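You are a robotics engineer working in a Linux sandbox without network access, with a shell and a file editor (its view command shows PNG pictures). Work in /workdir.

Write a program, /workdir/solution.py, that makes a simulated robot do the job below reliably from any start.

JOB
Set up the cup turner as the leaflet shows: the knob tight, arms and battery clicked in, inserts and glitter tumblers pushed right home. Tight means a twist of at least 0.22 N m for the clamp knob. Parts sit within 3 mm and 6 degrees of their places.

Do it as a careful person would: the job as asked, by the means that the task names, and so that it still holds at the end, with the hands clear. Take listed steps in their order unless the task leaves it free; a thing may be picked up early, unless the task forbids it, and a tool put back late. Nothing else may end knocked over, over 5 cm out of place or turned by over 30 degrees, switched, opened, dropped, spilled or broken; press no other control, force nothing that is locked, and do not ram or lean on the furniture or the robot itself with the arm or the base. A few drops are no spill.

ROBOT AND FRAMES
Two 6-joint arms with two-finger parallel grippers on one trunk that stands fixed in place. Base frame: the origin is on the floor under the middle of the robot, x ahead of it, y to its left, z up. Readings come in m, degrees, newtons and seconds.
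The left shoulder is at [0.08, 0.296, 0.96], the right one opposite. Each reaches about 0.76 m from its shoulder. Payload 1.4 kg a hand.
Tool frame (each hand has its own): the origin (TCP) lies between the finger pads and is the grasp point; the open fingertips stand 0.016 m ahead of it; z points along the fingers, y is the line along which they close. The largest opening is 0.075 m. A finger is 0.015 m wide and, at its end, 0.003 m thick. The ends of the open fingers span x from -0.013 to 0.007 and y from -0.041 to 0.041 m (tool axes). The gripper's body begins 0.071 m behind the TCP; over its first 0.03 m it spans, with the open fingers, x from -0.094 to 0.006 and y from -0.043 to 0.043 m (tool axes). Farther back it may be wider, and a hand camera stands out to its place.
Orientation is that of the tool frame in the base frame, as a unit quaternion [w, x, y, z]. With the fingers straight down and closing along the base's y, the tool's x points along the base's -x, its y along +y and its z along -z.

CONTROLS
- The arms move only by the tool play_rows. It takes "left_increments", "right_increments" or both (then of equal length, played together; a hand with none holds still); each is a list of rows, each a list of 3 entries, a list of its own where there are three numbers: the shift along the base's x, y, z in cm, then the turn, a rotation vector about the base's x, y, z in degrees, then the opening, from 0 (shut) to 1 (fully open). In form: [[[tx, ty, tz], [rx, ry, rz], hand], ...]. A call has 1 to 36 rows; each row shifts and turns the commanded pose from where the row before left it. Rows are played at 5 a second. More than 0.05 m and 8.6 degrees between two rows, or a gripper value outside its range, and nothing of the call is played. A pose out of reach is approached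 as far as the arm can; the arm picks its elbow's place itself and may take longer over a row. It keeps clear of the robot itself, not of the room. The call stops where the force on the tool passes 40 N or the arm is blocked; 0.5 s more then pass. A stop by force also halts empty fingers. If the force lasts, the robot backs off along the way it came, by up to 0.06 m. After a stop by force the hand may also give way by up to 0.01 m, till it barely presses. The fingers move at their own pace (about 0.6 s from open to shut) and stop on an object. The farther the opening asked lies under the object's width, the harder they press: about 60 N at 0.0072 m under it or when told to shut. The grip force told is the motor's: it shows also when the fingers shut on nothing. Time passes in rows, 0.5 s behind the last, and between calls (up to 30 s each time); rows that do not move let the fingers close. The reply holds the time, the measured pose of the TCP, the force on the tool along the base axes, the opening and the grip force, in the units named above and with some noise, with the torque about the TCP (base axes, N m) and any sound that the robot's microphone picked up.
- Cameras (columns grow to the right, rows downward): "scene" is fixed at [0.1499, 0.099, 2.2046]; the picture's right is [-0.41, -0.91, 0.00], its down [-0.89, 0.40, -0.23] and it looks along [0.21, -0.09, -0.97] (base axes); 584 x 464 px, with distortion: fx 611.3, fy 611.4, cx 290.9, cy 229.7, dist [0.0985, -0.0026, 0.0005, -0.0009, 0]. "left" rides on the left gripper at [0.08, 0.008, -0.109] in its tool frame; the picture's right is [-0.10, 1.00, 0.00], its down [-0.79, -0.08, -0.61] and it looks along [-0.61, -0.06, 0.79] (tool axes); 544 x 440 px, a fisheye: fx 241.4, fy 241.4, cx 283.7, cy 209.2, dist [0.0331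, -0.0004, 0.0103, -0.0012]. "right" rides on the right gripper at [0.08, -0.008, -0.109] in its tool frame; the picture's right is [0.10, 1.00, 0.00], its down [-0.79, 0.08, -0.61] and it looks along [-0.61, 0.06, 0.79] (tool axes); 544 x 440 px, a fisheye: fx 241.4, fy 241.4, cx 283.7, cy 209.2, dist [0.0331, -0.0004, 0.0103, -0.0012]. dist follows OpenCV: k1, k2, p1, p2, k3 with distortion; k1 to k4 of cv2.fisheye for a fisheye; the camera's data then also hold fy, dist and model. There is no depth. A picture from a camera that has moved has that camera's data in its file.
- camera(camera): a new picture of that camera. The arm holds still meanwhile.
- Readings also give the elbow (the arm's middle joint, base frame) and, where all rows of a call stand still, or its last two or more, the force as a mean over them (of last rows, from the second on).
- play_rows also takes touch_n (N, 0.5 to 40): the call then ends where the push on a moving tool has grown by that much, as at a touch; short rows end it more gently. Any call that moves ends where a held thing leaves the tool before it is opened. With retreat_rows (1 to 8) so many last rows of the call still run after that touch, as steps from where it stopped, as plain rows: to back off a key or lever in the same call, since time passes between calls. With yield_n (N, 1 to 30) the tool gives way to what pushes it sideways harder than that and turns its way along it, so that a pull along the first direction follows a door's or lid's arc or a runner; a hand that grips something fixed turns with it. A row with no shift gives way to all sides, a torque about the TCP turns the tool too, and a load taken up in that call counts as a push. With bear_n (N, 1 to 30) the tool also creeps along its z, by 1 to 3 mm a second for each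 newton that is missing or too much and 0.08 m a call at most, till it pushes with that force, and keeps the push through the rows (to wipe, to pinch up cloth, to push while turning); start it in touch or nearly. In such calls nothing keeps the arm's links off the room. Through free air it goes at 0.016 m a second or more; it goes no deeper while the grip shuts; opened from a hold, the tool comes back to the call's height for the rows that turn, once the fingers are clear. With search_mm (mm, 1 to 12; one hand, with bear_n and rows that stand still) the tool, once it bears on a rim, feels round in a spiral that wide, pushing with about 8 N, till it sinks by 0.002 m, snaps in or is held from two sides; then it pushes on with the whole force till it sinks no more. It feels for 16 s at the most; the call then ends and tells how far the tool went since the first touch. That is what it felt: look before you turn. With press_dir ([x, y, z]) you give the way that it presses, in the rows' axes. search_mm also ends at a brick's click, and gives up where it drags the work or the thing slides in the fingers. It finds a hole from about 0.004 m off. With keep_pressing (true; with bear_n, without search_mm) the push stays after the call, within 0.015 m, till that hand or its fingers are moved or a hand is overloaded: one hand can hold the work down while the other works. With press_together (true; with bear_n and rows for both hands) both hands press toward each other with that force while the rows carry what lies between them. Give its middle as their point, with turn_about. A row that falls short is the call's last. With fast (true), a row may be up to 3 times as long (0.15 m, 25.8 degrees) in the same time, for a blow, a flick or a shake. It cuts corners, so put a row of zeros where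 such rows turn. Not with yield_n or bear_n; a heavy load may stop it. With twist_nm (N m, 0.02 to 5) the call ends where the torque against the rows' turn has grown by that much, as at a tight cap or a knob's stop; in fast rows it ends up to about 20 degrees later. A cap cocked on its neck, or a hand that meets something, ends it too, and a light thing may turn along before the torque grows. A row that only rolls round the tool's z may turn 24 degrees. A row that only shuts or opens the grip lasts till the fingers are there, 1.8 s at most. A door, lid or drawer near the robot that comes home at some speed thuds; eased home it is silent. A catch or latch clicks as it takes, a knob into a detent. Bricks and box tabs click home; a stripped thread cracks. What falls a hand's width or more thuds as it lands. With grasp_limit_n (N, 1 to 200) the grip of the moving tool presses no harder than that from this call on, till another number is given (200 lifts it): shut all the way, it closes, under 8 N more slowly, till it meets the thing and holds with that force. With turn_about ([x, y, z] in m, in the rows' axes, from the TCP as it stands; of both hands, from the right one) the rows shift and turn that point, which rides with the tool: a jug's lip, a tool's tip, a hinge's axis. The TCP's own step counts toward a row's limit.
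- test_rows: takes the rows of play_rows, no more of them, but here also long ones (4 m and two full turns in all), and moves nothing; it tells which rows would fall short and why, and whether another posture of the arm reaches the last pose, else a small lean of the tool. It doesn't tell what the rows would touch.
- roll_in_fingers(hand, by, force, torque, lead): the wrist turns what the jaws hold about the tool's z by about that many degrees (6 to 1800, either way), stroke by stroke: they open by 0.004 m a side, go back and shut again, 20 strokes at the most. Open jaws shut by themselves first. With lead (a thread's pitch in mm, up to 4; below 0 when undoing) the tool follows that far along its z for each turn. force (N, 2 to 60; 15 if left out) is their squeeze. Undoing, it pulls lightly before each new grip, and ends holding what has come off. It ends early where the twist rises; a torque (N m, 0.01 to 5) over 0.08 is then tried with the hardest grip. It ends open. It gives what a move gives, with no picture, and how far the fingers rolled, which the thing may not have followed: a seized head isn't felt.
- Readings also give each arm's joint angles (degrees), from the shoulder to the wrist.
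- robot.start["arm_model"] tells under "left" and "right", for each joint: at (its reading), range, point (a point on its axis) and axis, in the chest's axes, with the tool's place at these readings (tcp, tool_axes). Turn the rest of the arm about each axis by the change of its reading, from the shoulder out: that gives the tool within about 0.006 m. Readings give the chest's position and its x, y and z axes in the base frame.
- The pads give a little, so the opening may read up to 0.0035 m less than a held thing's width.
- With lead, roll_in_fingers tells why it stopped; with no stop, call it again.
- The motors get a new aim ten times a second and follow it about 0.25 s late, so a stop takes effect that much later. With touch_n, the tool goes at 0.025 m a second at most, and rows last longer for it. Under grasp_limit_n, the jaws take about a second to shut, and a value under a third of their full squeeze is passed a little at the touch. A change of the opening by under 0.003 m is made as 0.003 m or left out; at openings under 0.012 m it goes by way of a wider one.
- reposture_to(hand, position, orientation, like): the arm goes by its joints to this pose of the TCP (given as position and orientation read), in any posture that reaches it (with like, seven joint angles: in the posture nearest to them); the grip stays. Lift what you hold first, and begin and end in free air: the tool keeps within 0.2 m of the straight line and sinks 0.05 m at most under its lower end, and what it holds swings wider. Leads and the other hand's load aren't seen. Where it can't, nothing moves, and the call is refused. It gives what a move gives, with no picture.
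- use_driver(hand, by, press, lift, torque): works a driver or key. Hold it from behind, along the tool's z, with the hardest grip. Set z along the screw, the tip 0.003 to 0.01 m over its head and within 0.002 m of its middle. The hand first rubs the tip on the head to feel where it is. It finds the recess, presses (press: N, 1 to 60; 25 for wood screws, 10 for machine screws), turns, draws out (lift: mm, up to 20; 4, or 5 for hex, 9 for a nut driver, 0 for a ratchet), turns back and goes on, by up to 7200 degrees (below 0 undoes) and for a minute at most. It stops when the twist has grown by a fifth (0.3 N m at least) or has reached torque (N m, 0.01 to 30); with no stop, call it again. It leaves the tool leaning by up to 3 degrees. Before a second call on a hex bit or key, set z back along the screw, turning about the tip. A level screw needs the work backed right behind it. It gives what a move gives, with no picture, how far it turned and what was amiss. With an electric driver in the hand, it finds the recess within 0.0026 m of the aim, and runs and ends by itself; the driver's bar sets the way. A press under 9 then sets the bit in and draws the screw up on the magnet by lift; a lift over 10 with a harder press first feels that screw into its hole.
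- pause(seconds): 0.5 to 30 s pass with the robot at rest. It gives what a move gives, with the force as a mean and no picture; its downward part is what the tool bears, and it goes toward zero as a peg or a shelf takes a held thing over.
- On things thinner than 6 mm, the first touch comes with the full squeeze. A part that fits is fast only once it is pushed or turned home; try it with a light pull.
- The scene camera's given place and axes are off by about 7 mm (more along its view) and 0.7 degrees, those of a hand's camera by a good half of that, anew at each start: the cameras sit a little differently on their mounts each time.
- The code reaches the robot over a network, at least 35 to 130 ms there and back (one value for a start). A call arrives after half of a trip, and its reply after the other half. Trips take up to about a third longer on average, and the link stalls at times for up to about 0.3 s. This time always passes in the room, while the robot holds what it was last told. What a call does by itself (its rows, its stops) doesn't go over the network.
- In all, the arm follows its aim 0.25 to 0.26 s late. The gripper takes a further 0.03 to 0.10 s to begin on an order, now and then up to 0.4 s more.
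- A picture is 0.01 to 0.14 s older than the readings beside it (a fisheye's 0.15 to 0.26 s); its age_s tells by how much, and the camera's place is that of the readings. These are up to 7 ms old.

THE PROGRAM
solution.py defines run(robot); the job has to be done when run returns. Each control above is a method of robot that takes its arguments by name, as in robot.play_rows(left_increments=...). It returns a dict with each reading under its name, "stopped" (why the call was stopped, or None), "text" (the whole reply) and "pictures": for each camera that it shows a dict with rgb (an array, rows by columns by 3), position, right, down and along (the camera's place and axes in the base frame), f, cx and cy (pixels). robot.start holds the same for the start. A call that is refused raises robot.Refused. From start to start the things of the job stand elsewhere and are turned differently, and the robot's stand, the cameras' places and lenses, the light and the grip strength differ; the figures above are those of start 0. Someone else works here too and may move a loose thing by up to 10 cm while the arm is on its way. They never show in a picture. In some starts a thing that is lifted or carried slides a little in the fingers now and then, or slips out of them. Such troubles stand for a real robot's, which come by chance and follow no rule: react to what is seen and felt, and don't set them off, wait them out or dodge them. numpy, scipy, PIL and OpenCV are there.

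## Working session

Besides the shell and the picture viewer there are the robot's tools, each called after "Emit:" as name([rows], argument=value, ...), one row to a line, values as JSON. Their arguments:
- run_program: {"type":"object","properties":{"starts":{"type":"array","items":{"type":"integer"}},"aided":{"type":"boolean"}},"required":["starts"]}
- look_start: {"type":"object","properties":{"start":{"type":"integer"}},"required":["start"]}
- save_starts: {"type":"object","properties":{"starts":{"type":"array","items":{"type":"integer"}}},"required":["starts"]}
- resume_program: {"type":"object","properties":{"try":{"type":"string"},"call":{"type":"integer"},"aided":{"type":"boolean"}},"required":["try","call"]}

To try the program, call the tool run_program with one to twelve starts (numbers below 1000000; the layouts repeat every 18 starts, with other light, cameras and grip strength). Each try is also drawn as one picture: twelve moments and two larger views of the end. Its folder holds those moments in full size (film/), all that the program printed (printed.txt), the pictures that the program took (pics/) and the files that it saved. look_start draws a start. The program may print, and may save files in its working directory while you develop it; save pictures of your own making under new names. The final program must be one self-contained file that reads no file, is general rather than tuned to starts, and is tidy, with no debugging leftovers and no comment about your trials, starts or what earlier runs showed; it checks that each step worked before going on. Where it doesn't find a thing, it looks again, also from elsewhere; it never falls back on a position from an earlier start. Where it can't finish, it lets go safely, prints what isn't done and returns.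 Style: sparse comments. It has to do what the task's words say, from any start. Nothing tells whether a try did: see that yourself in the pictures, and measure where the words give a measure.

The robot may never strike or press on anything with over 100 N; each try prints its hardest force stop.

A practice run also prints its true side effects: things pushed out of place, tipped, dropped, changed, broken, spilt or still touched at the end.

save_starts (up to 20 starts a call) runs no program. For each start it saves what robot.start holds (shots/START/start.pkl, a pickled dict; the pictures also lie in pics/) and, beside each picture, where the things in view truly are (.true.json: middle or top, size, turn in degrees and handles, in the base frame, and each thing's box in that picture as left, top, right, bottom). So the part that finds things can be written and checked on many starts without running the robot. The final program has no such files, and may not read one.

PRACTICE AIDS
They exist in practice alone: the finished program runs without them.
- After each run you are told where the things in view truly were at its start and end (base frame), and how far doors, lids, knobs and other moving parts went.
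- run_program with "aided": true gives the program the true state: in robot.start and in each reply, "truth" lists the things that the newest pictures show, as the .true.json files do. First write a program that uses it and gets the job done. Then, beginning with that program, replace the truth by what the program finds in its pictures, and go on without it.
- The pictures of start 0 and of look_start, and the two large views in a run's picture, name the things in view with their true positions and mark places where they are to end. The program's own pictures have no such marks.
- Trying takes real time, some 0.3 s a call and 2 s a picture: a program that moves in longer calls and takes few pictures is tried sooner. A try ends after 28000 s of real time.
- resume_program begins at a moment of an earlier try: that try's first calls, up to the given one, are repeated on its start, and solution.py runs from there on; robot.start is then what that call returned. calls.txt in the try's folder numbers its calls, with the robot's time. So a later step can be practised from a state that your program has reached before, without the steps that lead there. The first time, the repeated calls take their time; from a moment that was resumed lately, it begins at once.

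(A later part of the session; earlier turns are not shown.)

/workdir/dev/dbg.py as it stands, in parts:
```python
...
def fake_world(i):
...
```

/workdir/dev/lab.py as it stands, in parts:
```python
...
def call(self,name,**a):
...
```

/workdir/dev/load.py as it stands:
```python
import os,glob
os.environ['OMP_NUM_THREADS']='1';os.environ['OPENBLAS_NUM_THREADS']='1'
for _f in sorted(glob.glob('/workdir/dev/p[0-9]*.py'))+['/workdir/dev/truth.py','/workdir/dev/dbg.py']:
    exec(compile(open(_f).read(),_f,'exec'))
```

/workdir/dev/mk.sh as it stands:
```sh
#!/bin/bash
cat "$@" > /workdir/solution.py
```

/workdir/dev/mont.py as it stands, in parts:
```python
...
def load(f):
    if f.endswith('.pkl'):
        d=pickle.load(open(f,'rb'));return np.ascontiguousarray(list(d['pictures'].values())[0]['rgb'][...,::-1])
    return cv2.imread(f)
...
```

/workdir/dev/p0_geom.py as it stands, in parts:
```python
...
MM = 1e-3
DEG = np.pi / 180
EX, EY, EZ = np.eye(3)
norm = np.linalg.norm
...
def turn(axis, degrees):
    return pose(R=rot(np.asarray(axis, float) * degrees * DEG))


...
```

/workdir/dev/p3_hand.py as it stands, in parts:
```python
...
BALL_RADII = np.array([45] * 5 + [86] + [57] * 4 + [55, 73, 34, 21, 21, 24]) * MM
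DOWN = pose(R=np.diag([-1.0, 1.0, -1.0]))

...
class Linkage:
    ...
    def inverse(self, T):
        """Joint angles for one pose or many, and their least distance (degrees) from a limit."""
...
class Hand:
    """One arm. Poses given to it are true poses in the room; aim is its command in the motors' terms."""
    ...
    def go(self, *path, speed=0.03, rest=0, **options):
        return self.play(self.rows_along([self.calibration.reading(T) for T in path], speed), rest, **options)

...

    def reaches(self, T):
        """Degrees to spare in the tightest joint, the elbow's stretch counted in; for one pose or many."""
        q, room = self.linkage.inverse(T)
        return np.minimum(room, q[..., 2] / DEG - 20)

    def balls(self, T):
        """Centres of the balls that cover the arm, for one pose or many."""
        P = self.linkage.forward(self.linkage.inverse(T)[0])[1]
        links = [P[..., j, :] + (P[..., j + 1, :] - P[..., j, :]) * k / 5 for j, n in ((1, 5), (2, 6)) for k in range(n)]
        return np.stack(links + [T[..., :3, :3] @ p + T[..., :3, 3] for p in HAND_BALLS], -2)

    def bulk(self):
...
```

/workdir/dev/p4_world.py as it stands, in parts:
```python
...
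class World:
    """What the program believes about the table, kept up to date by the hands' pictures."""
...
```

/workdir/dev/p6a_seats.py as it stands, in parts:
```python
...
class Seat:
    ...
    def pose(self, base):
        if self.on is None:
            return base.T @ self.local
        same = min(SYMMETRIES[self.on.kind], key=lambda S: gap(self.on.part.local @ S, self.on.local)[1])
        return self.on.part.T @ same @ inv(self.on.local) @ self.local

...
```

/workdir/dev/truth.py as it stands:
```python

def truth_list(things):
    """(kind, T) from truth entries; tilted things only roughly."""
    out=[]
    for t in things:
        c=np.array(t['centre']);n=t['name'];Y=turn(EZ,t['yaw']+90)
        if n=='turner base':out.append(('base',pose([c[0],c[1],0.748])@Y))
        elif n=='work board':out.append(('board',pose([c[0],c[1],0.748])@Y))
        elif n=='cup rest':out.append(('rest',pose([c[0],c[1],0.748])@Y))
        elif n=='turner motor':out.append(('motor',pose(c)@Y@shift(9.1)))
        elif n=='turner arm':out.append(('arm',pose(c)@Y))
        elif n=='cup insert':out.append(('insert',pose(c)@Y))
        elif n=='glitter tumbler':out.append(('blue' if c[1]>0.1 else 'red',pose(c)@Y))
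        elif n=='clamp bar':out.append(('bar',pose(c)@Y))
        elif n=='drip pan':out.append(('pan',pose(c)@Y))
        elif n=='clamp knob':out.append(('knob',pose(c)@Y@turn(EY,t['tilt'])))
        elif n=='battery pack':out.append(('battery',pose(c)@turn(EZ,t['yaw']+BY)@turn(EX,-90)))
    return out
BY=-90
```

View /workdir/tmp/a.png

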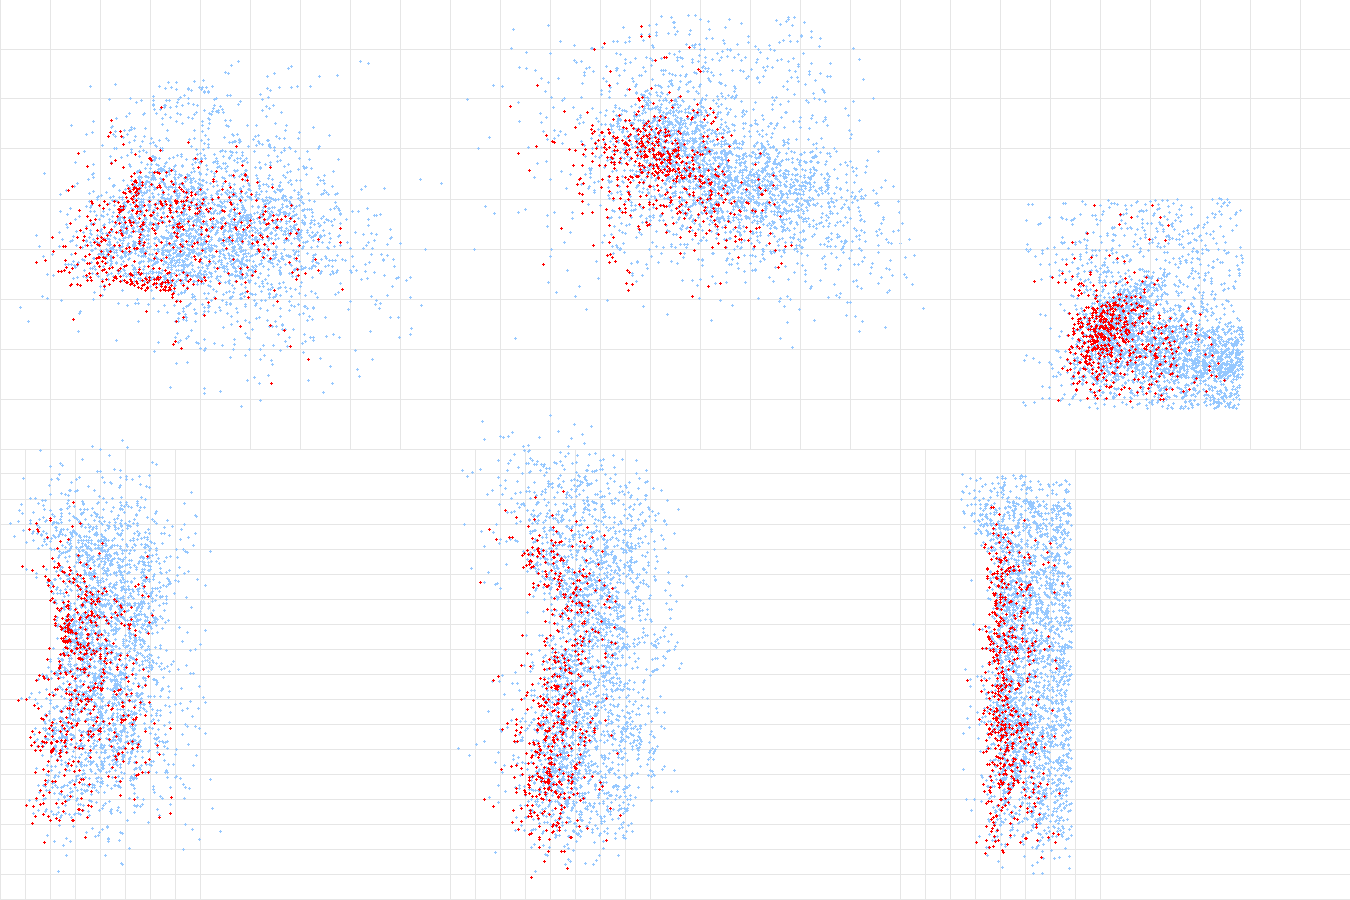

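View /workdir/tmp/b.png

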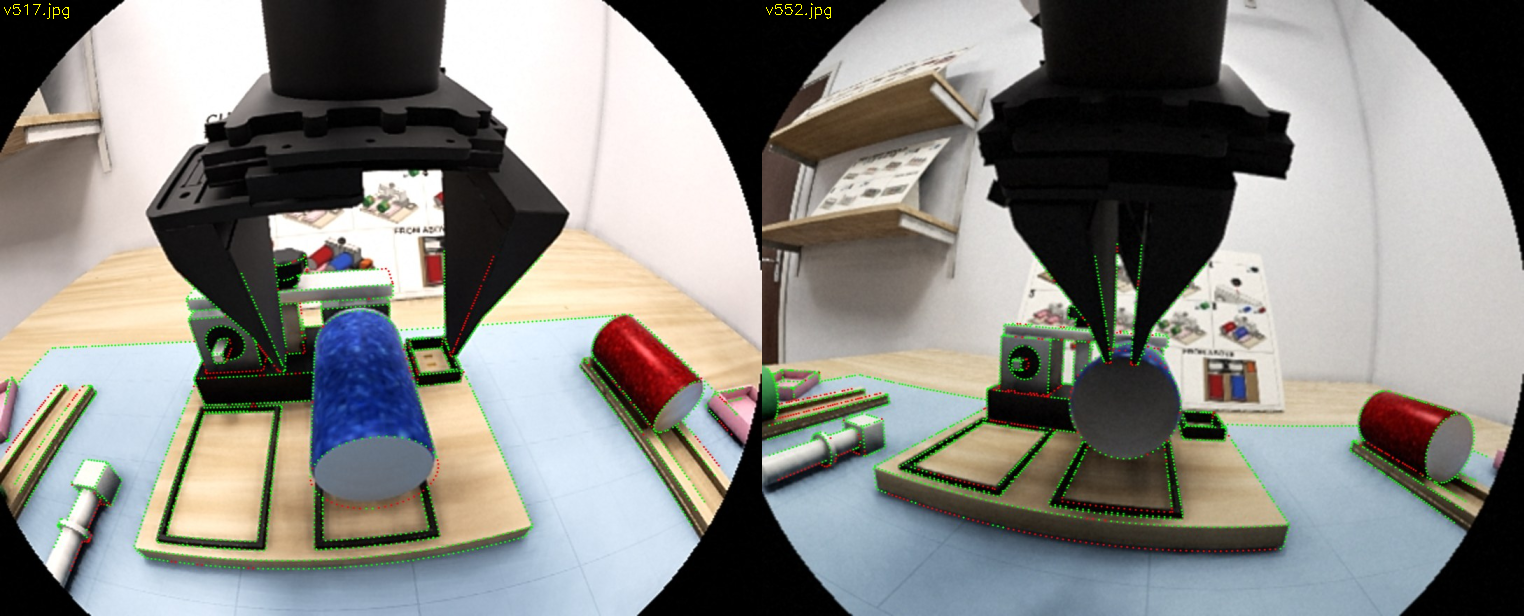

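```bash
cd /workdir; cat > tmp/k7.py <<'E'
exec(open('/workdir/dev/load.py').read())
from scipy.optimize import least_squares
np.set_printoptions(precision=1,suppress=True,linewidth=200)
T,Y,q,P=pickle.load(open('tmp/body.pkl','rb'))
def segd(X,a,b):
    d=b-a;s=np.clip(((X-a)*d).sum(-1)/(d*d).sum(-1),0,1);return norm(X-a-s[...,None]*d,axis=-1)
K=5
def parts(v):
    v=v*MM;B=v[:3*K].reshape(K,3);pts=[];R=[]
    for x,z,r in B:pts.append((x,0,z));R.append(r)
    x,y,z,r=v[3*K:3*K+4];pts+=[(x,y,z),(x,-y,z)];R+=[r,r]
    X=np.einsum('nij,kj->nki',T[:,:3,:3],np.array(pts))+T[:,None,:3,3];R=np.array(R)
    x0,za,zb,ym,rc,ru,zc,rf=v[3*K+4:]
    X2=np.concatenate([X,P[:,3:4]],1);R2=np.r_[R,rf]
    plate=norm(np.stack([np.maximum(X2[...,0]-x0,0),np.maximum(np.abs(X2[...,1])-ym,0),np.maximum(np.maximum(X2[...,2]-zb,za-X2[...,2]),0)],-1),axis=-1)-R2
    col=segd(X,P[:,None,0]*(1,1,0)+(0,0,zc),P[:,None,1])-R-rc
    up=segd(X,P[:,None,1],P[:,None,2])-R-ru
    return np.concatenate([plate,col,up],1)
v0=np.array([88,-120,30, 30,-125,25, -44.5,-185,55, -44.5,-130,45, -10,-20,25, -44.5,35,-80,35, 140,870,900,420,55,45,900,55.])
def res(v):
    m=parts(v).min(1);return np.r_[np.maximum(0.001-Y*m,0)*1e3*np.where(Y<0,1.5,1),(v-v0)*0.03]
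r=least_squares(res,v0,loss='soft_l1',f_scale=3,max_nfev=150);v=r.x
print(v[:3*K].reshape(K,3),v[3*K:3*K+4],v[3*K+4:]);pp=parts(v);m=pp.min(1)*1e3
print('fail',np.percentile(m[Y<0],[50,80,90,95,99,100]),'ok',np.percentile(m[Y>0],[0,1,5,10]))
print(np.bincount(pp.argmin(1)[Y<0],minlength=22))
E
python3 tmp/k7.py
```

```text
[[  70.8  -95.9  -14.1]
 [  61.4 -113.6   -0.2]
 [ -47.4 -168.     0.1]
 [ -35.9 -124.4    0.4]
 [  -5.4  -21.7   -0. ]] [-48.3 -22.8 -63.9   0.5] [216.3 794.4 897.9 485.8  85.7  65.5 901.2   2. ]
fail [-0.4  0.   0.2  0.2  1.2  6.3] ok [-16.3  -0.5  -0.5   0. ]
[  0  87   3  15 153 184  51   0   5  39   0   1   0   1   0   0   0   0   0   0   0   0]
```

```bash
cd /workdir; python3 - <<'E'
s=open('tmp/k7.py').read()
s=s.replace("    plate=norm(np.stack([np.maximum(X2[...,0]-x0,0),np.maximum(np.abs(X2[...,1])-ym,0),np.maximum(np.maximum(X2[...,2]-zb,za-X2[...,2]),0)],-1),axis=-1)-R2",
"    d=np.stack([X2[...,0]-x0,np.abs(X2[...,1])-ym,np.maximum(X2[...,2]-zb,za-X2[...,2])],-1);plate=norm(np.maximum(d,0),axis=-1)+np.minimum(d.max(-1),0)-R2")
open('tmp/k7.py','w').write(s)
E
python3 tmp/k7.py
```

```text
[[  77.1 -123.5   24.4]
 [  78.8 -118.4   25. ]
 [ -31.2 -235.2   60.6]
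 [ -61.5  -68.4   61.2]
 [ -17.6   -8.6   43.9]] [-11.7 -31.6 -46.9  30.9] [159.6 803.3 850.1 431.7  45.2  39.6 883.9  51.7]
fail [-4.4  0.1  1.7  3.5  7.7 15.5] ok [-19.2  -6.2  -0.9   1.7]
[  5  86   5  89 111 137  61   0  11  26   2   0   0   1   1   0   4   0   0   0   0   0]
```

```bash
cd /workdir
python3 - <<'E'
p='dev/p3_hand.py';s=open(p).read()
a=s.index('    def reaches(self');b=s.index('    def balls(')
s=s[:a]+'''    def reaches(self, T):
        """Degrees to spare in the tightest joint, or mm to the robot's own body if less; for one pose or many."""
        q, room = self.linkage.inverse(T)
        centres = BODY_BALLS[:, :3] @ np.swapaxes(T[..., :3, :3], -1, -2) + T[..., None, :3, 3]
        gaps = []
        for middle, half, radius in (PLATFORM, (self.linkage.points[0], (0, 0, 0.04), 0.055)):
            out = np.abs(centres - middle) - half
            gaps.append(norm(np.maximum(out, 0), axis=-1) - radius - BODY_BALLS[:, 3] - 5 * MM)
        return np.minimum(np.minimum(room, q[..., 2] / DEG - 20), np.min(gaps, (0, -1)) / MM)

'''+s[b:]
s=s.replace("DOWN = pose",'''BODY_BALLS = np.array([(79, 0, -119, 25), (-31, 0, -235, 61), (-61, 0, -68, 61), (-18, 0, -9, 44),
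                       (-12, 32, -47, 31), (-12, -32, -47, 31)]) * MM
PLATFORM = (0, 0, 0.8265), (0.16, 0.432, 0.024), 0.0
DOWN = pose''',1)
open(p,'w').write(s)
E
cat > tmp/k8.py <<'E'
exec(open('/workdir/dev/load.py').read())
T,Y,q,P=pickle.load(open('tmp/body.pkl','rb'));w=fake_world(15);m=w.hands[0].reaches(T)
print(np.percentile(m[Y<0],[50,80,90,95,99,100]).round(1),np.percentile(m[Y>0],[0,1,5,10]).round(1))
for h,sg in zip(w.hands,(1,-1)):
    print([h.reaches(pose((x,0.05+sg*y,z))@turn(EZ,sg*yaw)@turn(EY,-tilt)@DOWN).round() for x,y,z,yaw,tilt in [(0.27,0.38,1.0,-15,20),(0.30,0.12,0.99,-35,22),(0.40,0.12,0.96,5,12),(0.42,0.35,0.95,-50,10),(0.32,0.33,0.93,15,18)]])
E
python3 tmp/k8.py
cat > tmp/e16.py <<'E'

OUTLOOKS=[(0.27,0.38,1.0,-15,20),(0.30,0.12,0.99,-35,22),(0.40,0.12,0.96,5,12),(0.42,0.33,0.95,-45,10),(0.32,0.33,0.93,15,18)]
def run(robot):
    w=World(robot);D=[]
    def at(h,x,y,z,yaw,tilt):
        sg=np.sign(h.linkage.points[0][1]);return pose((x,0.05+sg*y,z))@turn(EZ,sg*yaw)@turn(EY,-tilt)@DOWN
    for h in w.hands:h.go(at(h,*OUTLOOKS[0]))
    for h in w.hands:
        for k,o in enumerate(OUTLOOKS):
            h.opening=(1.0,0.6)[k%2];h.go(at(h,*o),rest=2,speed=0.04)
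            r=w.link.call('camera',camera=h.side);D.append((h.side,{k:v for k,v in w.link.last.items() if k not in('pictures','truth')},r['pictures'][h.side],r['truth']))
        h.go(at(h,*OUTLOOKS[0]))
    pickle.dump((D,dict(robot.start)),open('D.pkl','wb'))
E
dev/mk.sh dev/p[0-7]*.py dev/truth.py dev/lab.py tmp/e16.py
```

```text
[-9.6 -4.7 -2.1  0.9  6.4 10.5] [-24.4 -11.6  -6.2  -3.3]
[np.float64(19.0), np.float64(31.0), np.float64(24.0), np.float64(18.0), np.float64(41.0)]
[np.float64(22.0), np.float64(32.0), np.float64(17.0), np.float64(22.0), np.float64(40.0)]
```

Emit:
run_program(starts=[108,111,113,114,115,116,117,118,119,121,122,125], aided=true)

```text
start 108: the program ran to its end; ended at 31 s after 24 calls; force stops 0; side effects: none; picture: runs/027_start108/film.png
truly, at the start (base frame, m): turner base middle [0.526, 0.105, 0.807], turned -88.0 degrees; turner motor middle [0.586, 0.292, 0.779], turned -88.0 degrees; drip pan middle [0.43, 0.482, 0.756], turned -107.0 degrees; cup insert middle [0.417, 0.38, 0.778], turned -88.0 degrees; glitter tumbler middle [0.544, -0.172, 0.783], turned -88.0 degrees; turner motor middle [0.581, -0.062, 0.779], turned 2.0 degrees; drip pan middle [0.641, -0.32, 0.754], turned -104.0 degrees; cup insert middle [0.433, -0.176, 0.778], turned -88.0 degrees; glitter tumbler middle [0.528, 0.383, 0.783], turned -88.0 degrees; clamp bar middle [0.347, 0.13, 0.753], turned -100.0 degrees; turner arm middle [0.433, 0.275, 0.76], turned -88.0 degrees; turner arm middle [0.443, -0.069, 0.76], turned -88.0 degrees; clamp knob middle [0.314, -0.011, 0.755], turned 86.0 degrees; battery pack middle [0.668, -0.13, 0.763], turned -9.0 degrees; cup rest middle [0.483, 0.382, 0.753], turned -88.0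 degrees; work board middle [0.511, 0.105, 0.744], turned -88.0 degrees
truly, at the end (base frame, m): turner base middle [0.526, 0.105, 0.807], turned -88.0 degrees; turner motor middle [0.586, 0.292, 0.779], turned -88.0 degrees; drip pan middle [0.43, 0.482, 0.756], turned -107.0 degrees; cup insert middle [0.417, 0.38, 0.778], turned -88.0 degrees; glitter tumbler middle [0.544, -0.172, 0.783], turned -88.0 degrees; turner motor middle [0.581, -0.062, 0.779], turned 2.0 degrees; drip pan middle [0.641, -0.32, 0.754], turned -104.0 degrees; cup insert middle [0.433, -0.176, 0.778], turned -88.0 degrees; glitter tumbler middle [0.528, 0.383, 0.783], turned -88.0 degrees; clamp bar middle [0.347, 0.13, 0.753], turned -100.0 degrees; turner arm middle [0.433, 0.275, 0.76], turned -88.0 degrees; turner arm middle [0.443, -0.069, 0.76], turned -88.0 degrees; clamp knob middle [0.314, -0.011, 0.755], turned 86.0 degrees; battery pack middle [0.668, -0.13, 0.763], turned -9.0 degrees; cup rest middle [0.483, 0.382, 0.753], turned -88.0 degrees; cup rest middle [0.499, -0.174, 0.753], turned -88.0 degrees

start 111: the program ran to its end; ended at 35 s after 24 calls; force stops 0; side effects: none; picture: runs/027_start111/film.png
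truly, at the start (base frame, m): turner base middle [0.528, 0.016, 0.807], turned -91.0 degrees; turner motor middle [0.597, 0.2, 0.779], turned -91.0 degrees; drip pan middle [0.37, 0.386, 0.756], turned 97.0 degrees; cup insert middle [0.431, 0.295, 0.778], turned -91.0 degrees; glitter tumbler middle [0.534, -0.262, 0.783], turned -91.0 degrees; turner motor middle [0.576, -0.154, 0.779], turned -1.0 degrees; drip pan middle [0.373, -0.36, 0.756], turned -95.0 degrees; cup insert middle [0.423, -0.261, 0.778], turned -91.0 degrees; glitter tumbler middle [0.542, 0.294, 0.783], turned -91.0 degrees; clamp bar middle [0.384, 0.063, 0.753], turned -91.0 degrees; turner arm middle [0.443, 0.189, 0.76], turned -91.0 degrees; turner arm middle [0.438, -0.155, 0.76], turned -91.0 degrees; clamp knob middle [0.322, -0.132, 0.755], turned 82.0 degrees; battery pack middle [0.331, -0.237, 0.761], turned 179.0 degrees; cup rest middle [0.489, -0.262, 0.753], turned -91.0 degrees; work board middle [0.513, 0.016, 0.744], turned -91.0 degrees
truly, at the end (base frame, m): turner base middle [0.528, 0.016, 0.807], turned -91.0 degrees; turner motor middle [0.597, 0.2, 0.779], turned -91.0 degrees; drip pan middle [0.37, 0.386, 0.756], turned 97.0 degrees; cup insert middle [0.431, 0.295, 0.778], turned -91.0 degrees; glitter tumbler middle [0.534, -0.262, 0.783], turned -91.0 degrees; turner motor middle [0.576, -0.154, 0.779], turned -1.0 degrees; drip pan middle [0.373, -0.36, 0.756], turned -95.0 degrees; cup insert middle [0.423, -0.261, 0.778], turned -91.0 degrees; glitter tumbler middle [0.542, 0.294, 0.783], turned -91.0 degrees; clamp bar middle [0.384, 0.063, 0.753], turned -91.0 degrees; turner arm middle [0.443, 0.189, 0.76], turned -91.0 degrees; turner arm middle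 [0.438, -0.155, 0.76], turned -91.0 degrees; clamp knob middle [0.322, -0.132, 0.755], turned 82.0 degrees; battery pack middle [0.331, -0.237, 0.761], turned 179.0 degrees; cup rest middle [0.489, -0.262, 0.753], turned -91.0 degrees; cup rest middle [0.497, 0.294, 0.753], turned -91.0 degrees

start 113: the program ran to its end; ended at 33 s after 24 calls; force stops 0; side effects: none; picture: runs/027_start113/film.png
truly, at the start (base frame, m): turner base middle [0.424, 0.026, 0.807], turned -90.0 degrees; turner motor middle [0.491, 0.211, 0.779], turned -90.0 degrees; drip pan middle [0.458, 0.426, 0.756], turned -21.0 degrees; cup insert middle [0.324, 0.305, 0.778], turned -90.0 degrees; glitter tumbler middle [0.433, -0.252, 0.783], turned -90.0 degrees; turner motor middle [0.473, -0.143, 0.779], turned 0.0 degrees; drip pan middle [0.501, -0.385, 0.756], turned 29.0 degrees; cup insert middle [0.322, -0.251, 0.778], turned -90.0 degrees; glitter tumbler middle [0.435, 0.304, 0.783], turned -90.0 degrees; clamp bar middle [0.279, 0.072, 0.753], turned -90.0 degrees; turner arm middle [0.337, 0.199, 0.76], turned -90.0 degrees; turner arm middle [0.336, -0.145, 0.76], turned -90.0 degrees; clamp knob middle [0.21, -0.077, 0.755], turned 76.0 degrees; battery pack middle [0.27, -0.354, 0.763], turned -2.0 degrees; work board middle [0.409, 0.026, 0.744], turned -90.0 degrees; cup rest middle [0.39, 0.304, 0.753], turned -90.0 degrees
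truly, at the end (base frame, m): turner base middle [0.424, 0.026, 0.807], turned -90.0 degrees; turner motor middle [0.491, 0.211, 0.779], turned -90.0 degrees; drip pan middle [0.458, 0.426, 0.756], turned -21.0 degrees; cup insert middle [0.324, 0.305, 0.778], turned -90.0 degrees; glitter tumbler middle [0.433, -0.252, 0.783], turned -90.0 degrees; turner motor middle [0.473, -0.143, 0.779], turned 0.0 degrees; drip pan middle [0.501, -0.385, 0.756], turned 29.0 degrees; cup insert middle [0.322, -0.251, 0.778], turned -90.0 degrees; glitter tumbler middle [0.435, 0.304, 0.783], turned -90.0 degrees; clamp bar middle [0.279, 0.072, 0.753], turned -90.0 degrees; turner arm middle [0.337, 0.199, 0.76], turned -90.0 degrees; turner arm middle [0.336, -0.145, 0.76], turned -90.0 degrees; clamp knob middle [0.21, -0.077, 0.755], turned 76.0 degrees; battery pack middle [0.27, -0.354, 0.763], turned -2.0 degrees; cup rest middle [0.388, -0.252, 0.753], turned -90.0 degrees; cup rest middle [0.39, 0.304, 0.753], turned -90.0 degrees

start 114: the program ran to its end; ended at 32 s after 24 calls; force stops 0; side effects: none; picture: runs/027_start114/film.png
truly, at the start (base frame, m): turner base middle [0.495, 0.166, 0.807], turned 176.0 degrees; turner motor middle [0.553, 0.318, 0.779], turned -92.0 degrees; drip pan middle [0.353, 0.539, 0.756], turned -174.0 degrees; cup insert middle [0.389, 0.417, 0.778], turned -92.0 degrees; glitter tumbler middle [0.482, -0.143, 0.783], turned -92.0 degrees; turner motor middle [0.526, -0.035, 0.779], turned -2.0 degrees; drip pan middle [0.299, 0.095, 0.756], turned 164.0 degrees; cup insert middle [0.371, -0.139, 0.778], turned -92.0 degrees; glitter tumbler middle [0.5, 0.413, 0.783], turned -92.0 degrees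; clamp bar middle [0.293, 0.247, 0.751], turned 95.0 degrees; turner arm middle [0.399, 0.31, 0.76], turned -92.0 degrees; turner arm middle [0.388, -0.034, 0.76], turned -92.0 degrees; clamp knob middle [0.264, -0.052, 0.755], turned -90.0 degrees; battery pack middle [0.448, -0.219, 0.763], turned -9.0 degrees; cup rest middle [0.455, 0.414, 0.753], turned -92.0 degrees; cup rest middle [0.437, -0.141, 0.753], turned -92.0 degrees
truly, at the end (base frame, m): turner base middle [0.495, 0.166, 0.807], turned 176.0 degrees; turner motor middle [0.553, 0.318, 0.779], turned -92.0 degrees; drip pan middle [0.353, 0.539, 0.756], turned -174.0 degrees; cup insert middle [0.389, 0.417, 0.778], turned -92.0 degrees; glitter tumbler middle [0.482, -0.143, 0.783], turned -92.0 degrees; turner motor middle [0.526, -0.035, 0.779], turned -2.0 degrees; drip pan middle [0.299, 0.095, 0.756], turned 164.0 degrees; cup insert middle [0.371, -0.139, 0.778], turned -92.0 degrees; glitter tumbler middle [0.5, 0.413, 0.783], turned -92.0 degrees; clamp bar middle [0.293, 0.247, 0.751], turned 95.0 degrees; turner arm middle [0.399, 0.31, 0.76], turned -92.0 degrees; turner arm middle [0.388, -0.034, 0.76], turned -92.0 degrees; clamp knob middle [0.264, -0.052, 0.755], turned -90.0 degrees; battery pack middle [0.448, -0.219, 0.763], turned -9.0 degrees; cup rest middle [0.455, 0.414, 0.753], turned -92.0 degrees; cup rest middle [0.437, -0.141, 0.753], turned -92.0 degrees

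start 115: the program ran to its end; ended at 32 s after 24 calls; force stops 0; side effects: none; picture: runs/027_start115/film.png
truly, at the start (base frame, m): turner base middle [0.478, 0.104, 0.807], turned -88.0 degrees; turner motor middle [0.539, 0.291, 0.779], turned -88.0 degrees; drip pan middle [0.471, 0.494, 0.756], turned 101.0 degrees; cup insert middle [0.369, 0.379, 0.778], turned -88.0 degrees; glitter tumbler middle [0.496, -0.173, 0.783], turned -88.0 degrees; turner motor middle [0.533, -0.063, 0.779], turned 2.0 degrees; drip pan middle [0.645, -0.23, 0.756], turned 152.0 degrees; cup insert middle [0.385, -0.176, 0.778], turned -88.0 degrees; glitter tumbler middle [0.48, 0.383, 0.783], turned -88.0 degrees; clamp bar middle [0.332, 0.145, 0.753], turned -88.0 degrees; turner arm middle [0.386, 0.274, 0.76], turned -88.0 degrees; turner arm middle [0.395, -0.07, 0.76], turned -88.0 degrees; clamp knob middle [0.273, 0.0, 0.75], turned -160.0 degrees; battery pack middle [0.437, -0.314, 0.762], turned -88.0 degrees; work board middle [0.463, 0.104, 0.744], turned -88.0 degrees; cup rest middle [0.435, 0.381, 0.753], turned -88.0 degrees
truly, at the end (base frame, m): turner base middle [0.478, 0.104, 0.807], turned -88.0 degrees; turner motor middle [0.539, 0.291, 0.779], turned -88.0 degrees; drip pan middle [0.471, 0.494, 0.756], turned 101.0 degrees; cup insert middle [0.369, 0.379, 0.778], turned -88.0 degrees; glitter tumbler middle [0.496, -0.173, 0.783], turned -88.0 degrees; turner motor middle [0.533, -0.063, 0.779], turned 2.0 degrees; drip pan middle [0.645, -0.23, 0.756], turned 152.0 degrees; cup insert middle [0.385, -0.176, 0.778], turned -88.0 degrees; glitter tumbler middle [0.48, 0.383, 0.783], turned -88.0 degrees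; clamp bar middle [0.332, 0.145, 0.753], turned -88.0 degrees; turner arm middle [0.386, 0.274, 0.76], turned -88.0 degrees; turner arm middle [0.395, -0.07, 0.76], turned -88.0 degrees; clamp knob middle [0.273, 0.0, 0.75], turned -160.0 degrees; battery pack middle [0.437, -0.314, 0.762], turned -88.0 degrees; cup rest middle [0.435, 0.381, 0.753], turned -88.0 degrees; cup rest middle [0.451, -0.175, 0.753], turned -88.0 degrees

start 116: the program ran to its end; ended at 34 s after 24 calls; force stops 0; side effects: none; picture: runs/027_start116/film.png
truly, at the start (base frame, m): turner base middle [0.426, 0.065, 0.807], turned -91.0 degrees; turner motor middle [0.494, 0.249, 0.779], turned -91.0 degrees; drip pan middle [0.344, 0.483, 0.756], turned 9.0 degrees; cup insert middle [0.328, 0.344, 0.778], turned -91.0 degrees; glitter tumbler middle [0.432, -0.213, 0.783], turned -91.0 degrees; turner motor middle [0.474, -0.105, 0.779], turned -1.0 degrees; drip pan middle [0.254, -0.297, 0.756], turned -84.0 degrees; cup insert middle [0.321, -0.212, 0.778], turned -91.0 degrees; glitter tumbler middle [0.439, 0.343, 0.783], turned -91.0 degrees; clamp bar middle [0.281, 0.112, 0.753], turned -91.0 degrees; turner arm middle [0.341, 0.238, 0.76], turned -91.0 degrees; turner arm middle [0.336, -0.106, 0.76], turned -91.0 degrees; clamp knob middle [0.22, -0.065, 0.754], turned -126.0 degrees; battery pack middle [0.551, -0.125, 0.763], turned 16.0 degrees; work board middle [0.411, 0.065, 0.744], turned -91.0 degrees; cup rest middle [0.387, -0.213, 0.753], turned -91.0 degrees
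truly, at the end (base frame, m): turner base middle [0.426, 0.065, 0.807], turned -91.0 degrees; turner motor middle [0.494, 0.249, 0.779], turned -91.0 degrees; drip pan middle [0.344, 0.483, 0.756], turned 9.0 degrees; cup insert middle [0.328, 0.344, 0.778], turned -91.0 degrees; glitter tumbler middle [0.432, -0.213, 0.783], turned -91.0 degrees; turner motor middle [0.474, -0.105, 0.779], turned -1.0 degrees; drip pan middle [0.254, -0.297, 0.756], turned -84.0 degrees; cup insert middle [0.321, -0.212, 0.778], turned -91.0 degrees; glitter tumbler middle [0.439, 0.343, 0.783], turned -91.0 degrees; clamp bar middle [0.281, 0.112, 0.753], turned -91.0 degrees; turner arm middle [0.341, 0.238, 0.76], turned -91.0 degrees; turner arm middle [0.336, -0.106, 0.76], turned -91.0 degrees; clamp knob middle [0.22, -0.065, 0.754], turned -126.0 degrees; battery pack middle [0.551, -0.125, 0.763], turned 16.0 degrees; cup rest middle [0.394, 0.343, 0.753], turned -91.0 degrees; cup rest middle [0.387, -0.213, 0.753], turned -91.0 degrees

start 117: the program ran to its end; ended at 33 s after 24 calls; force stops 0; side effects: none; picture: runs/027_start117/film.png
truly, at the start (base frame, m): turner base middle [0.432, 0.08, 0.807], turned -176.0 degrees; turner motor middle [0.482, 0.227, 0.779], turned -91.0 degrees; drip pan middle [0.437, 0.437, 0.756], turned -3.0 degrees; cup insert middle [0.318, 0.324, 0.778], turned -91.0 degrees; glitter tumbler middle [0.415, -0.235, 0.783], turned -91.0 degrees; turner motor middle [0.458, -0.127, 0.779], turned -1.0 degrees; drip pan middle [0.423, -0.347, 0.756], turned 56.0 degrees; cup insert middle [0.304, -0.232, 0.778], turned -91.0 degrees; glitter tumbler middle [0.429, 0.321, 0.783], turned -91.0 degrees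; clamp bar middle [0.268, 0.092, 0.753], turned -91.0 degrees; turner arm middle [0.329, 0.218, 0.76], turned -91.0 degrees; turner arm middle [0.32, -0.126, 0.76], turned -91.0 degrees; clamp knob middle [0.235, -0.017, 0.758], turned 101.0 degrees; battery pack middle [0.567, -0.24, 0.761], turned -1.0 degrees; cup rest middle [0.37, -0.234, 0.753], turned -91.0 degrees; work board middle [0.397, 0.044, 0.744], turned -91.0 degrees
truly, at the end (base frame, m): turner base middle [0.432, 0.08, 0.807], turned -176.0 degrees; turner motor middle [0.482, 0.227, 0.779], turned -91.0 degrees; drip pan middle [0.437, 0.437, 0.756], turned -3.0 degrees; cup insert middle [0.318, 0.324, 0.778], turned -91.0 degrees; glitter tumbler middle [0.415, -0.235, 0.783], turned -91.0 degrees; turner motor middle [0.458, -0.127, 0.779], turned -1.0 degrees; drip pan middle [0.423, -0.347, 0.756], turned 56.0 degrees; cup insert middle [0.304, -0.232, 0.778], turned -91.0 degrees; glitter tumbler middle [0.429, 0.321, 0.783], turned -91.0 degrees; clamp bar middle [0.268, 0.092, 0.753], turned -91.0 degrees; turner arm middle [0.329, 0.218, 0.76], turned -91.0 degrees; turner arm middle [0.32, -0.126, 0.76], turned -91.0 degrees; clamp knob middle [0.235, -0.017, 0.758], turned 101.0 degrees; battery pack middle [0.567, -0.24, 0.761], turned -1.0 degrees; cup rest middle [0.37, -0.234, 0.753], turned -91.0 degrees; cup rest middle [0.384, 0.322, 0.753], turned -91.0 degrees

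start 118: the program ran to its end; ended at 33 s after 24 calls; force stops 0; side effects: none; picture: runs/027_start118/film.png
truly, at the start (base frame, m): turner base middle [0.532, -0.024, 0.807], turned -90.0 degrees; turner motor middle [0.598, 0.161, 0.779], turned -90.0 degrees; drip pan middle [0.432, 0.402, 0.755], turned -119.0 degrees; cup insert middle [0.432, 0.254, 0.778], turned -90.0 degrees; glitter tumbler middle [0.54, -0.302, 0.783], turned -90.0 degrees; turner motor middle [0.581, -0.193, 0.779], turned 0.0 degrees; drip pan middle [0.673, -0.377, 0.756], turned -179.0 degrees; cup insert middle [0.429, -0.302, 0.778], turned -90.0 degrees; glitter tumbler middle [0.543, 0.254, 0.783], turned -90.0 degrees; clamp bar middle [0.387, 0.022, 0.753], turned -90.0 degrees; turner arm middle [0.445, 0.148, 0.76], turned -90.0 degrees; turner arm middle [0.443, -0.196, 0.76], turned -90.0 degrees; clamp knob middle [0.397, -0.144, 0.758], turned 75.0 degrees; battery pack middle [0.328, -0.273, 0.76], turned 180.0 degrees; cup rest middle [0.498, 0.254, 0.753], turned -90.0 degrees; cup rest middle [0.495, -0.302, 0.753], turned -90.0 degrees
truly, at the end (base frame, m): turner base middle [0.532, -0.024, 0.807], turned -90.0 degrees; turner motor middle [0.598, 0.161, 0.779], turned -90.0 degrees; drip pan middle [0.432, 0.402, 0.755], turned -119.0 degrees; cup insert middle [0.432, 0.254, 0.778], turned -90.0 degrees; glitter tumbler middle [0.54, -0.302, 0.783], turned -90.0 degrees; turner motor middle [0.581, -0.193, 0.779], turned 0.0 degrees; drip pan middle [0.673, -0.377, 0.756], turned -179.0 degrees; cup insert middle [0.429, -0.302, 0.778], turned -90.0 degrees; glitter tumbler middle [0.543, 0.254, 0.783], turned -90.0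 degrees; clamp bar middle [0.387, 0.022, 0.753], turned -90.0 degrees; turner arm middle [0.445, 0.148, 0.76], turned -90.0 degrees; turner arm middle [0.443, -0.196, 0.76], turned -90.0 degrees; clamp knob middle [0.397, -0.144, 0.758], turned 75.0 degrees; battery pack middle [0.328, -0.273, 0.76], turned 180.0 degrees; cup rest middle [0.495, -0.302, 0.753], turned -90.0 degrees; cup rest middle [0.498, 0.254, 0.753], turned -90.0 degrees

start 119: the program ran to its end; ended at 32 s after 24 calls; force stops 0; side effects: none; picture: runs/027_start119/film.png
truly, at the start (base frame, m): turner base middle [0.442, 0.114, 0.807], turned 88.0 degrees; turner motor middle [0.491, 0.277, 0.779], turned -90.0 degrees; drip pan middle [0.401, 0.505, 0.756], turned 5.0 degrees; cup insert middle [0.324, 0.37, 0.778], turned -90.0 degrees; glitter tumbler middle [0.435, -0.186, 0.783], turned -90.0 degrees; turner motor middle [0.475, -0.077, 0.779], turned 0.0 degrees; drip pan middle [0.589, -0.294, 0.755], turned 171.0 degrees; cup insert middle [0.324, -0.186, 0.778], turned -90.0 degrees; glitter tumbler middle [0.435, 0.37, 0.783], turned -90.0 degrees; clamp bar middle [0.25, 0.127, 0.753], turned 74.0 degrees; turner arm middle [0.337, 0.264, 0.76], turned -90.0 degrees; turner arm middle [0.337, -0.08, 0.76], turned -90.0 degrees; clamp knob middle [0.268, 0.014, 0.758], turned 61.0 degrees; battery pack middle [0.537, -0.108, 0.763], turned 27.0 degrees; cup rest middle [0.39, -0.186, 0.753], turned -90.0 degrees; cup rest middle [0.39, 0.37, 0.753], turned -90.0 degrees
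truly, at the end (base frame, m): turner base middle [0.442, 0.114, 0.807], turned 88.0 degrees; turner motor middle [0.491, 0.277, 0.779], turned -90.0 degrees; drip pan middle [0.401, 0.505, 0.756], turned 5.0 degrees; cup insert middle [0.324, 0.37, 0.778], turned -90.0 degrees; glitter tumbler middle [0.435, -0.186, 0.783], turned -90.0 degrees; turner motor middle [0.475, -0.077, 0.779], turned 0.0 degrees; drip pan middle [0.589, -0.294, 0.755], turned 171.0 degrees; cup insert middle [0.324, -0.186, 0.778], turned -90.0 degrees; glitter tumbler middle [0.435, 0.37, 0.783], turned -90.0 degrees; clamp bar middle [0.25, 0.127, 0.753], turned 74.0 degrees; turner arm middle [0.337, 0.264, 0.76], turned -90.0 degrees; turner arm middle [0.337, -0.08, 0.76], turned -90.0 degrees; clamp knob middle [0.268, 0.014, 0.758], turned 61.0 degrees; battery pack middle [0.537, -0.108, 0.763], turned 27.0 degrees; cup rest middle [0.39, 0.37, 0.753], turned -90.0 degrees; cup rest middle [0.39, -0.186, 0.753], turned -90.0 degrees

start 121: the program ran to its end; ended at 33 s after 24 calls; force stops 0; side effects: none; picture: runs/027_start121/film.png
truly, at the start (base frame, m): turner base middle [0.442, 0.019, 0.807], turned 177.0 degrees; turner motor middle [0.456, 0.206, 0.779], turned -91.0 degrees; drip pan middle [0.385, 0.411, 0.756], turned -53.0 degrees; cup insert middle [0.291, 0.301, 0.778], turned -91.0 degrees; glitter tumbler middle [0.395, -0.256, 0.783], turned -91.0 degrees; turner motor middle [0.436, -0.148, 0.779], turned -1.0 degrees; drip pan middle [0.503, -0.395, 0.756], turned -102.0 degrees; cup insert middle [0.284, -0.255, 0.778], turned -91.0 degrees; glitter tumbler middle [0.402, 0.3, 0.783], turned -91.0 degrees; clamp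 bar middle [0.207, 0.113, 0.753], turned -98.0 degrees; turner arm middle [0.303, 0.195, 0.76], turned -91.0 degrees; turner arm middle [0.299, -0.149, 0.76], turned -91.0 degrees; clamp knob middle [0.219, -0.087, 0.758], turned -162.0 degrees; battery pack middle [0.529, -0.297, 0.763], turned 4.0 degrees; cup rest middle [0.35, -0.256, 0.753], turned -91.0 degrees; work board middle [0.373, 0.022, 0.744], turned -91.0 degrees
truly, at the end (base frame, m): turner base middle [0.442, 0.019, 0.807], turned 177.0 degrees; turner motor middle [0.456, 0.206, 0.779], turned -91.0 degrees; drip pan middle [0.385, 0.411, 0.756], turned -53.0 degrees; cup insert middle [0.291, 0.301, 0.778], turned -91.0 degrees; glitter tumbler middle [0.395, -0.256, 0.783], turned -91.0 degrees; turner motor middle [0.436, -0.148, 0.779], turned -1.0 degrees; drip pan middle [0.503, -0.395, 0.756], turned -102.0 degrees; cup insert middle [0.284, -0.255, 0.778], turned -91.0 degrees; glitter tumbler middle [0.402, 0.3, 0.783], turned -91.0 degrees; clamp bar middle [0.207, 0.113, 0.753], turned -98.0 degrees; turner arm middle [0.303, 0.195, 0.76], turned -91.0 degrees; turner arm middle [0.299, -0.149, 0.76], turned -91.0 degrees; clamp knob middle [0.219, -0.087, 0.758], turned -162.0 degrees; battery pack middle [0.529, -0.297, 0.763], turned 4.0 degrees; cup rest middle [0.35, -0.256, 0.753], turned -91.0 degrees; cup rest middle [0.357, 0.3, 0.753], turned -91.0 degrees

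start 122: the program ran to its end; ended at 31 s after 24 calls; force stops 0; side effects: none; picture: runs/027_start122/film.png
truly, at the start (base frame, m): turner base middle [0.476, 0.086, 0.807], turned 86.0 degrees; turner motor middle [0.55, 0.257, 0.779], turned -89.0 degrees; drip pan middle [0.521, 0.472, 0.756], turned 81.0 degrees; cup insert middle [0.382, 0.348, 0.778], turned -89.0 degrees; glitter tumbler middle [0.499, -0.207, 0.783], turned -89.0 degrees; turner motor middle [0.538, -0.097, 0.779], turned 1.0 degrees; drip pan middle [0.642, -0.106, 0.756], turned -177.0 degrees; cup insert middle [0.388, -0.208, 0.778], turned -89.0 degrees; glitter tumbler middle [0.493, 0.349, 0.783], turned -89.0 degrees; clamp bar middle [0.308, 0.098, 0.753], turned -107.0 degrees; turner arm middle [0.397, 0.242, 0.76], turned -89.0 degrees; turner arm middle [0.4, -0.102, 0.76], turned -89.0 degrees; clamp knob middle [0.304, -0.069, 0.758], turned 149.0 degrees; battery pack middle [0.49, -0.291, 0.763], turned -53.0 degrees; cup rest middle [0.448, 0.349, 0.753], turned -89.0 degrees; work board middle [0.471, 0.071, 0.744], turned -89.0 degrees
truly, at the end (base frame, m): turner base middle [0.476, 0.086, 0.807], turned 86.0 degrees; turner motor middle [0.55, 0.257, 0.779], turned -89.0 degrees; drip pan middle [0.521, 0.472, 0.756], turned 81.0 degrees; cup insert middle [0.382, 0.348, 0.778], turned -89.0 degrees; glitter tumbler middle [0.499, -0.207, 0.783], turned -89.0 degrees; turner motor middle [0.538, -0.097, 0.779], turned 1.0 degrees; drip pan middle [0.642, -0.106, 0.756], turned -177.0 degrees; cup insert middle [0.388, -0.208, 0.778], turned -89.0 degrees; glitter tumbler middle [0.493, 0.349, 0.783], turned -89.0 degrees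; clamp bar middle [0.308, 0.098, 0.753], turned -107.0 degrees; turner arm middle [0.397, 0.242, 0.76], turned -89.0 degrees; turner arm middle [0.4, -0.102, 0.76], turned -89.0 degrees; clamp knob middle [0.304, -0.069, 0.758], turned 149.0 degrees; battery pack middle [0.49, -0.291, 0.763], turned -53.0 degrees; cup rest middle [0.448, 0.349, 0.753], turned -89.0 degrees; cup rest middle [0.454, -0.207, 0.753], turned -89.0 degrees

start 125: the program ran to its end; ended at 31 s after 24 calls; force stops 0; side effects: none; picture: runs/027_start125/film.png
truly, at the start (base frame, m): turner base middle [0.524, -0.027, 0.807], turned -89.0 degrees; turner motor middle [0.585, 0.159, 0.779], turned -89.0 degrees; drip pan middle [0.427, 0.378, 0.756], turned 56.0 degrees; cup insert middle [0.416, 0.249, 0.778], turned -89.0 degrees; glitter tumbler middle [0.54, -0.305, 0.783], turned -89.0 degrees; turner motor middle [0.578, -0.195, 0.779], turned 1.0 degrees; drip pan middle [0.401, -0.42, 0.756], turned 161.0 degrees; cup insert middle [0.429, -0.307, 0.778], turned -89.0 degrees; glitter tumbler middle [0.527, 0.251, 0.783], turned -89.0 degrees; clamp bar middle [0.376, 0.041, 0.753], turned 89.0 degrees; turner arm middle [0.432, 0.143, 0.76], turned -89.0 degrees; turner arm middle [0.44, -0.201, 0.76], turned -89.0 degrees; clamp knob middle [0.327, -0.031, 0.75], turned 70.0 degrees; battery pack middle [0.641, -0.212, 0.763], turned 23.0 degrees; cup rest middle [0.482, 0.25, 0.753], turned -89.0 degrees; cup rest middle [0.495, -0.306, 0.753], turned -89.0 degrees
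truly, at the end (base frame, m): turner base middle [0.524, -0.027, 0.807], turned -89.0 degrees; turner motor middle [0.585, 0.159, 0.779], turned -89.0 degrees; drip pan middle [0.427, 0.378, 0.756], turned 56.0 degrees; cup insert middle [0.416, 0.249, 0.778], turned -89.0 degrees; glitter tumbler middle [0.54, -0.305, 0.783], turned -89.0 degrees; turner motor middle [0.578, -0.195, 0.779], turned 1.0 degrees; drip pan middle [0.401, -0.42, 0.756], turned 161.0 degrees; cup insert middle [0.429, -0.307, 0.778], turned -89.0 degrees; glitter tumbler middle [0.527, 0.251, 0.783], turned -89.0 degrees; clamp bar middle [0.376, 0.041, 0.753], turned 89.0 degrees; turner arm middle [0.432, 0.143, 0.76], turned -89.0 degrees; turner arm middle [0.44, -0.201, 0.76], turned -89.0 degrees; clamp knob middle [0.327, -0.031, 0.75], turned 70.0 degrees; battery pack middle [0.641, -0.212, 0.763], turned 23.0 degrees; cup rest middle [0.495, -0.306, 0.753], turned -89.0 degrees; cup rest middle [0.482, 0.25, 0.753], turned -89.0 degrees
```

```bash
cd /workdir
cat > tmp/v1.py <<'E'
exec(open('/workdir/dev/load.py').read())
ims=[]
for k in (114,125):
    D,s=pickle.load(open(f'runs/027_start{k}/D.pkl','rb'))
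    for d in D:ims.append(cv2.resize(np.ascontiguousarray(d[2]['rgb'][::-1,::-1,::-1]),None,fx=.6,fy=.6,interpolation=cv2.INTER_AREA))
cv2.imwrite('tmp/a.png',np.vstack([np.hstack(ims[i:i+5]) for i in range(0,20,5)]))
E
python3 tmp/v1.py
```

```text
(no output)
```

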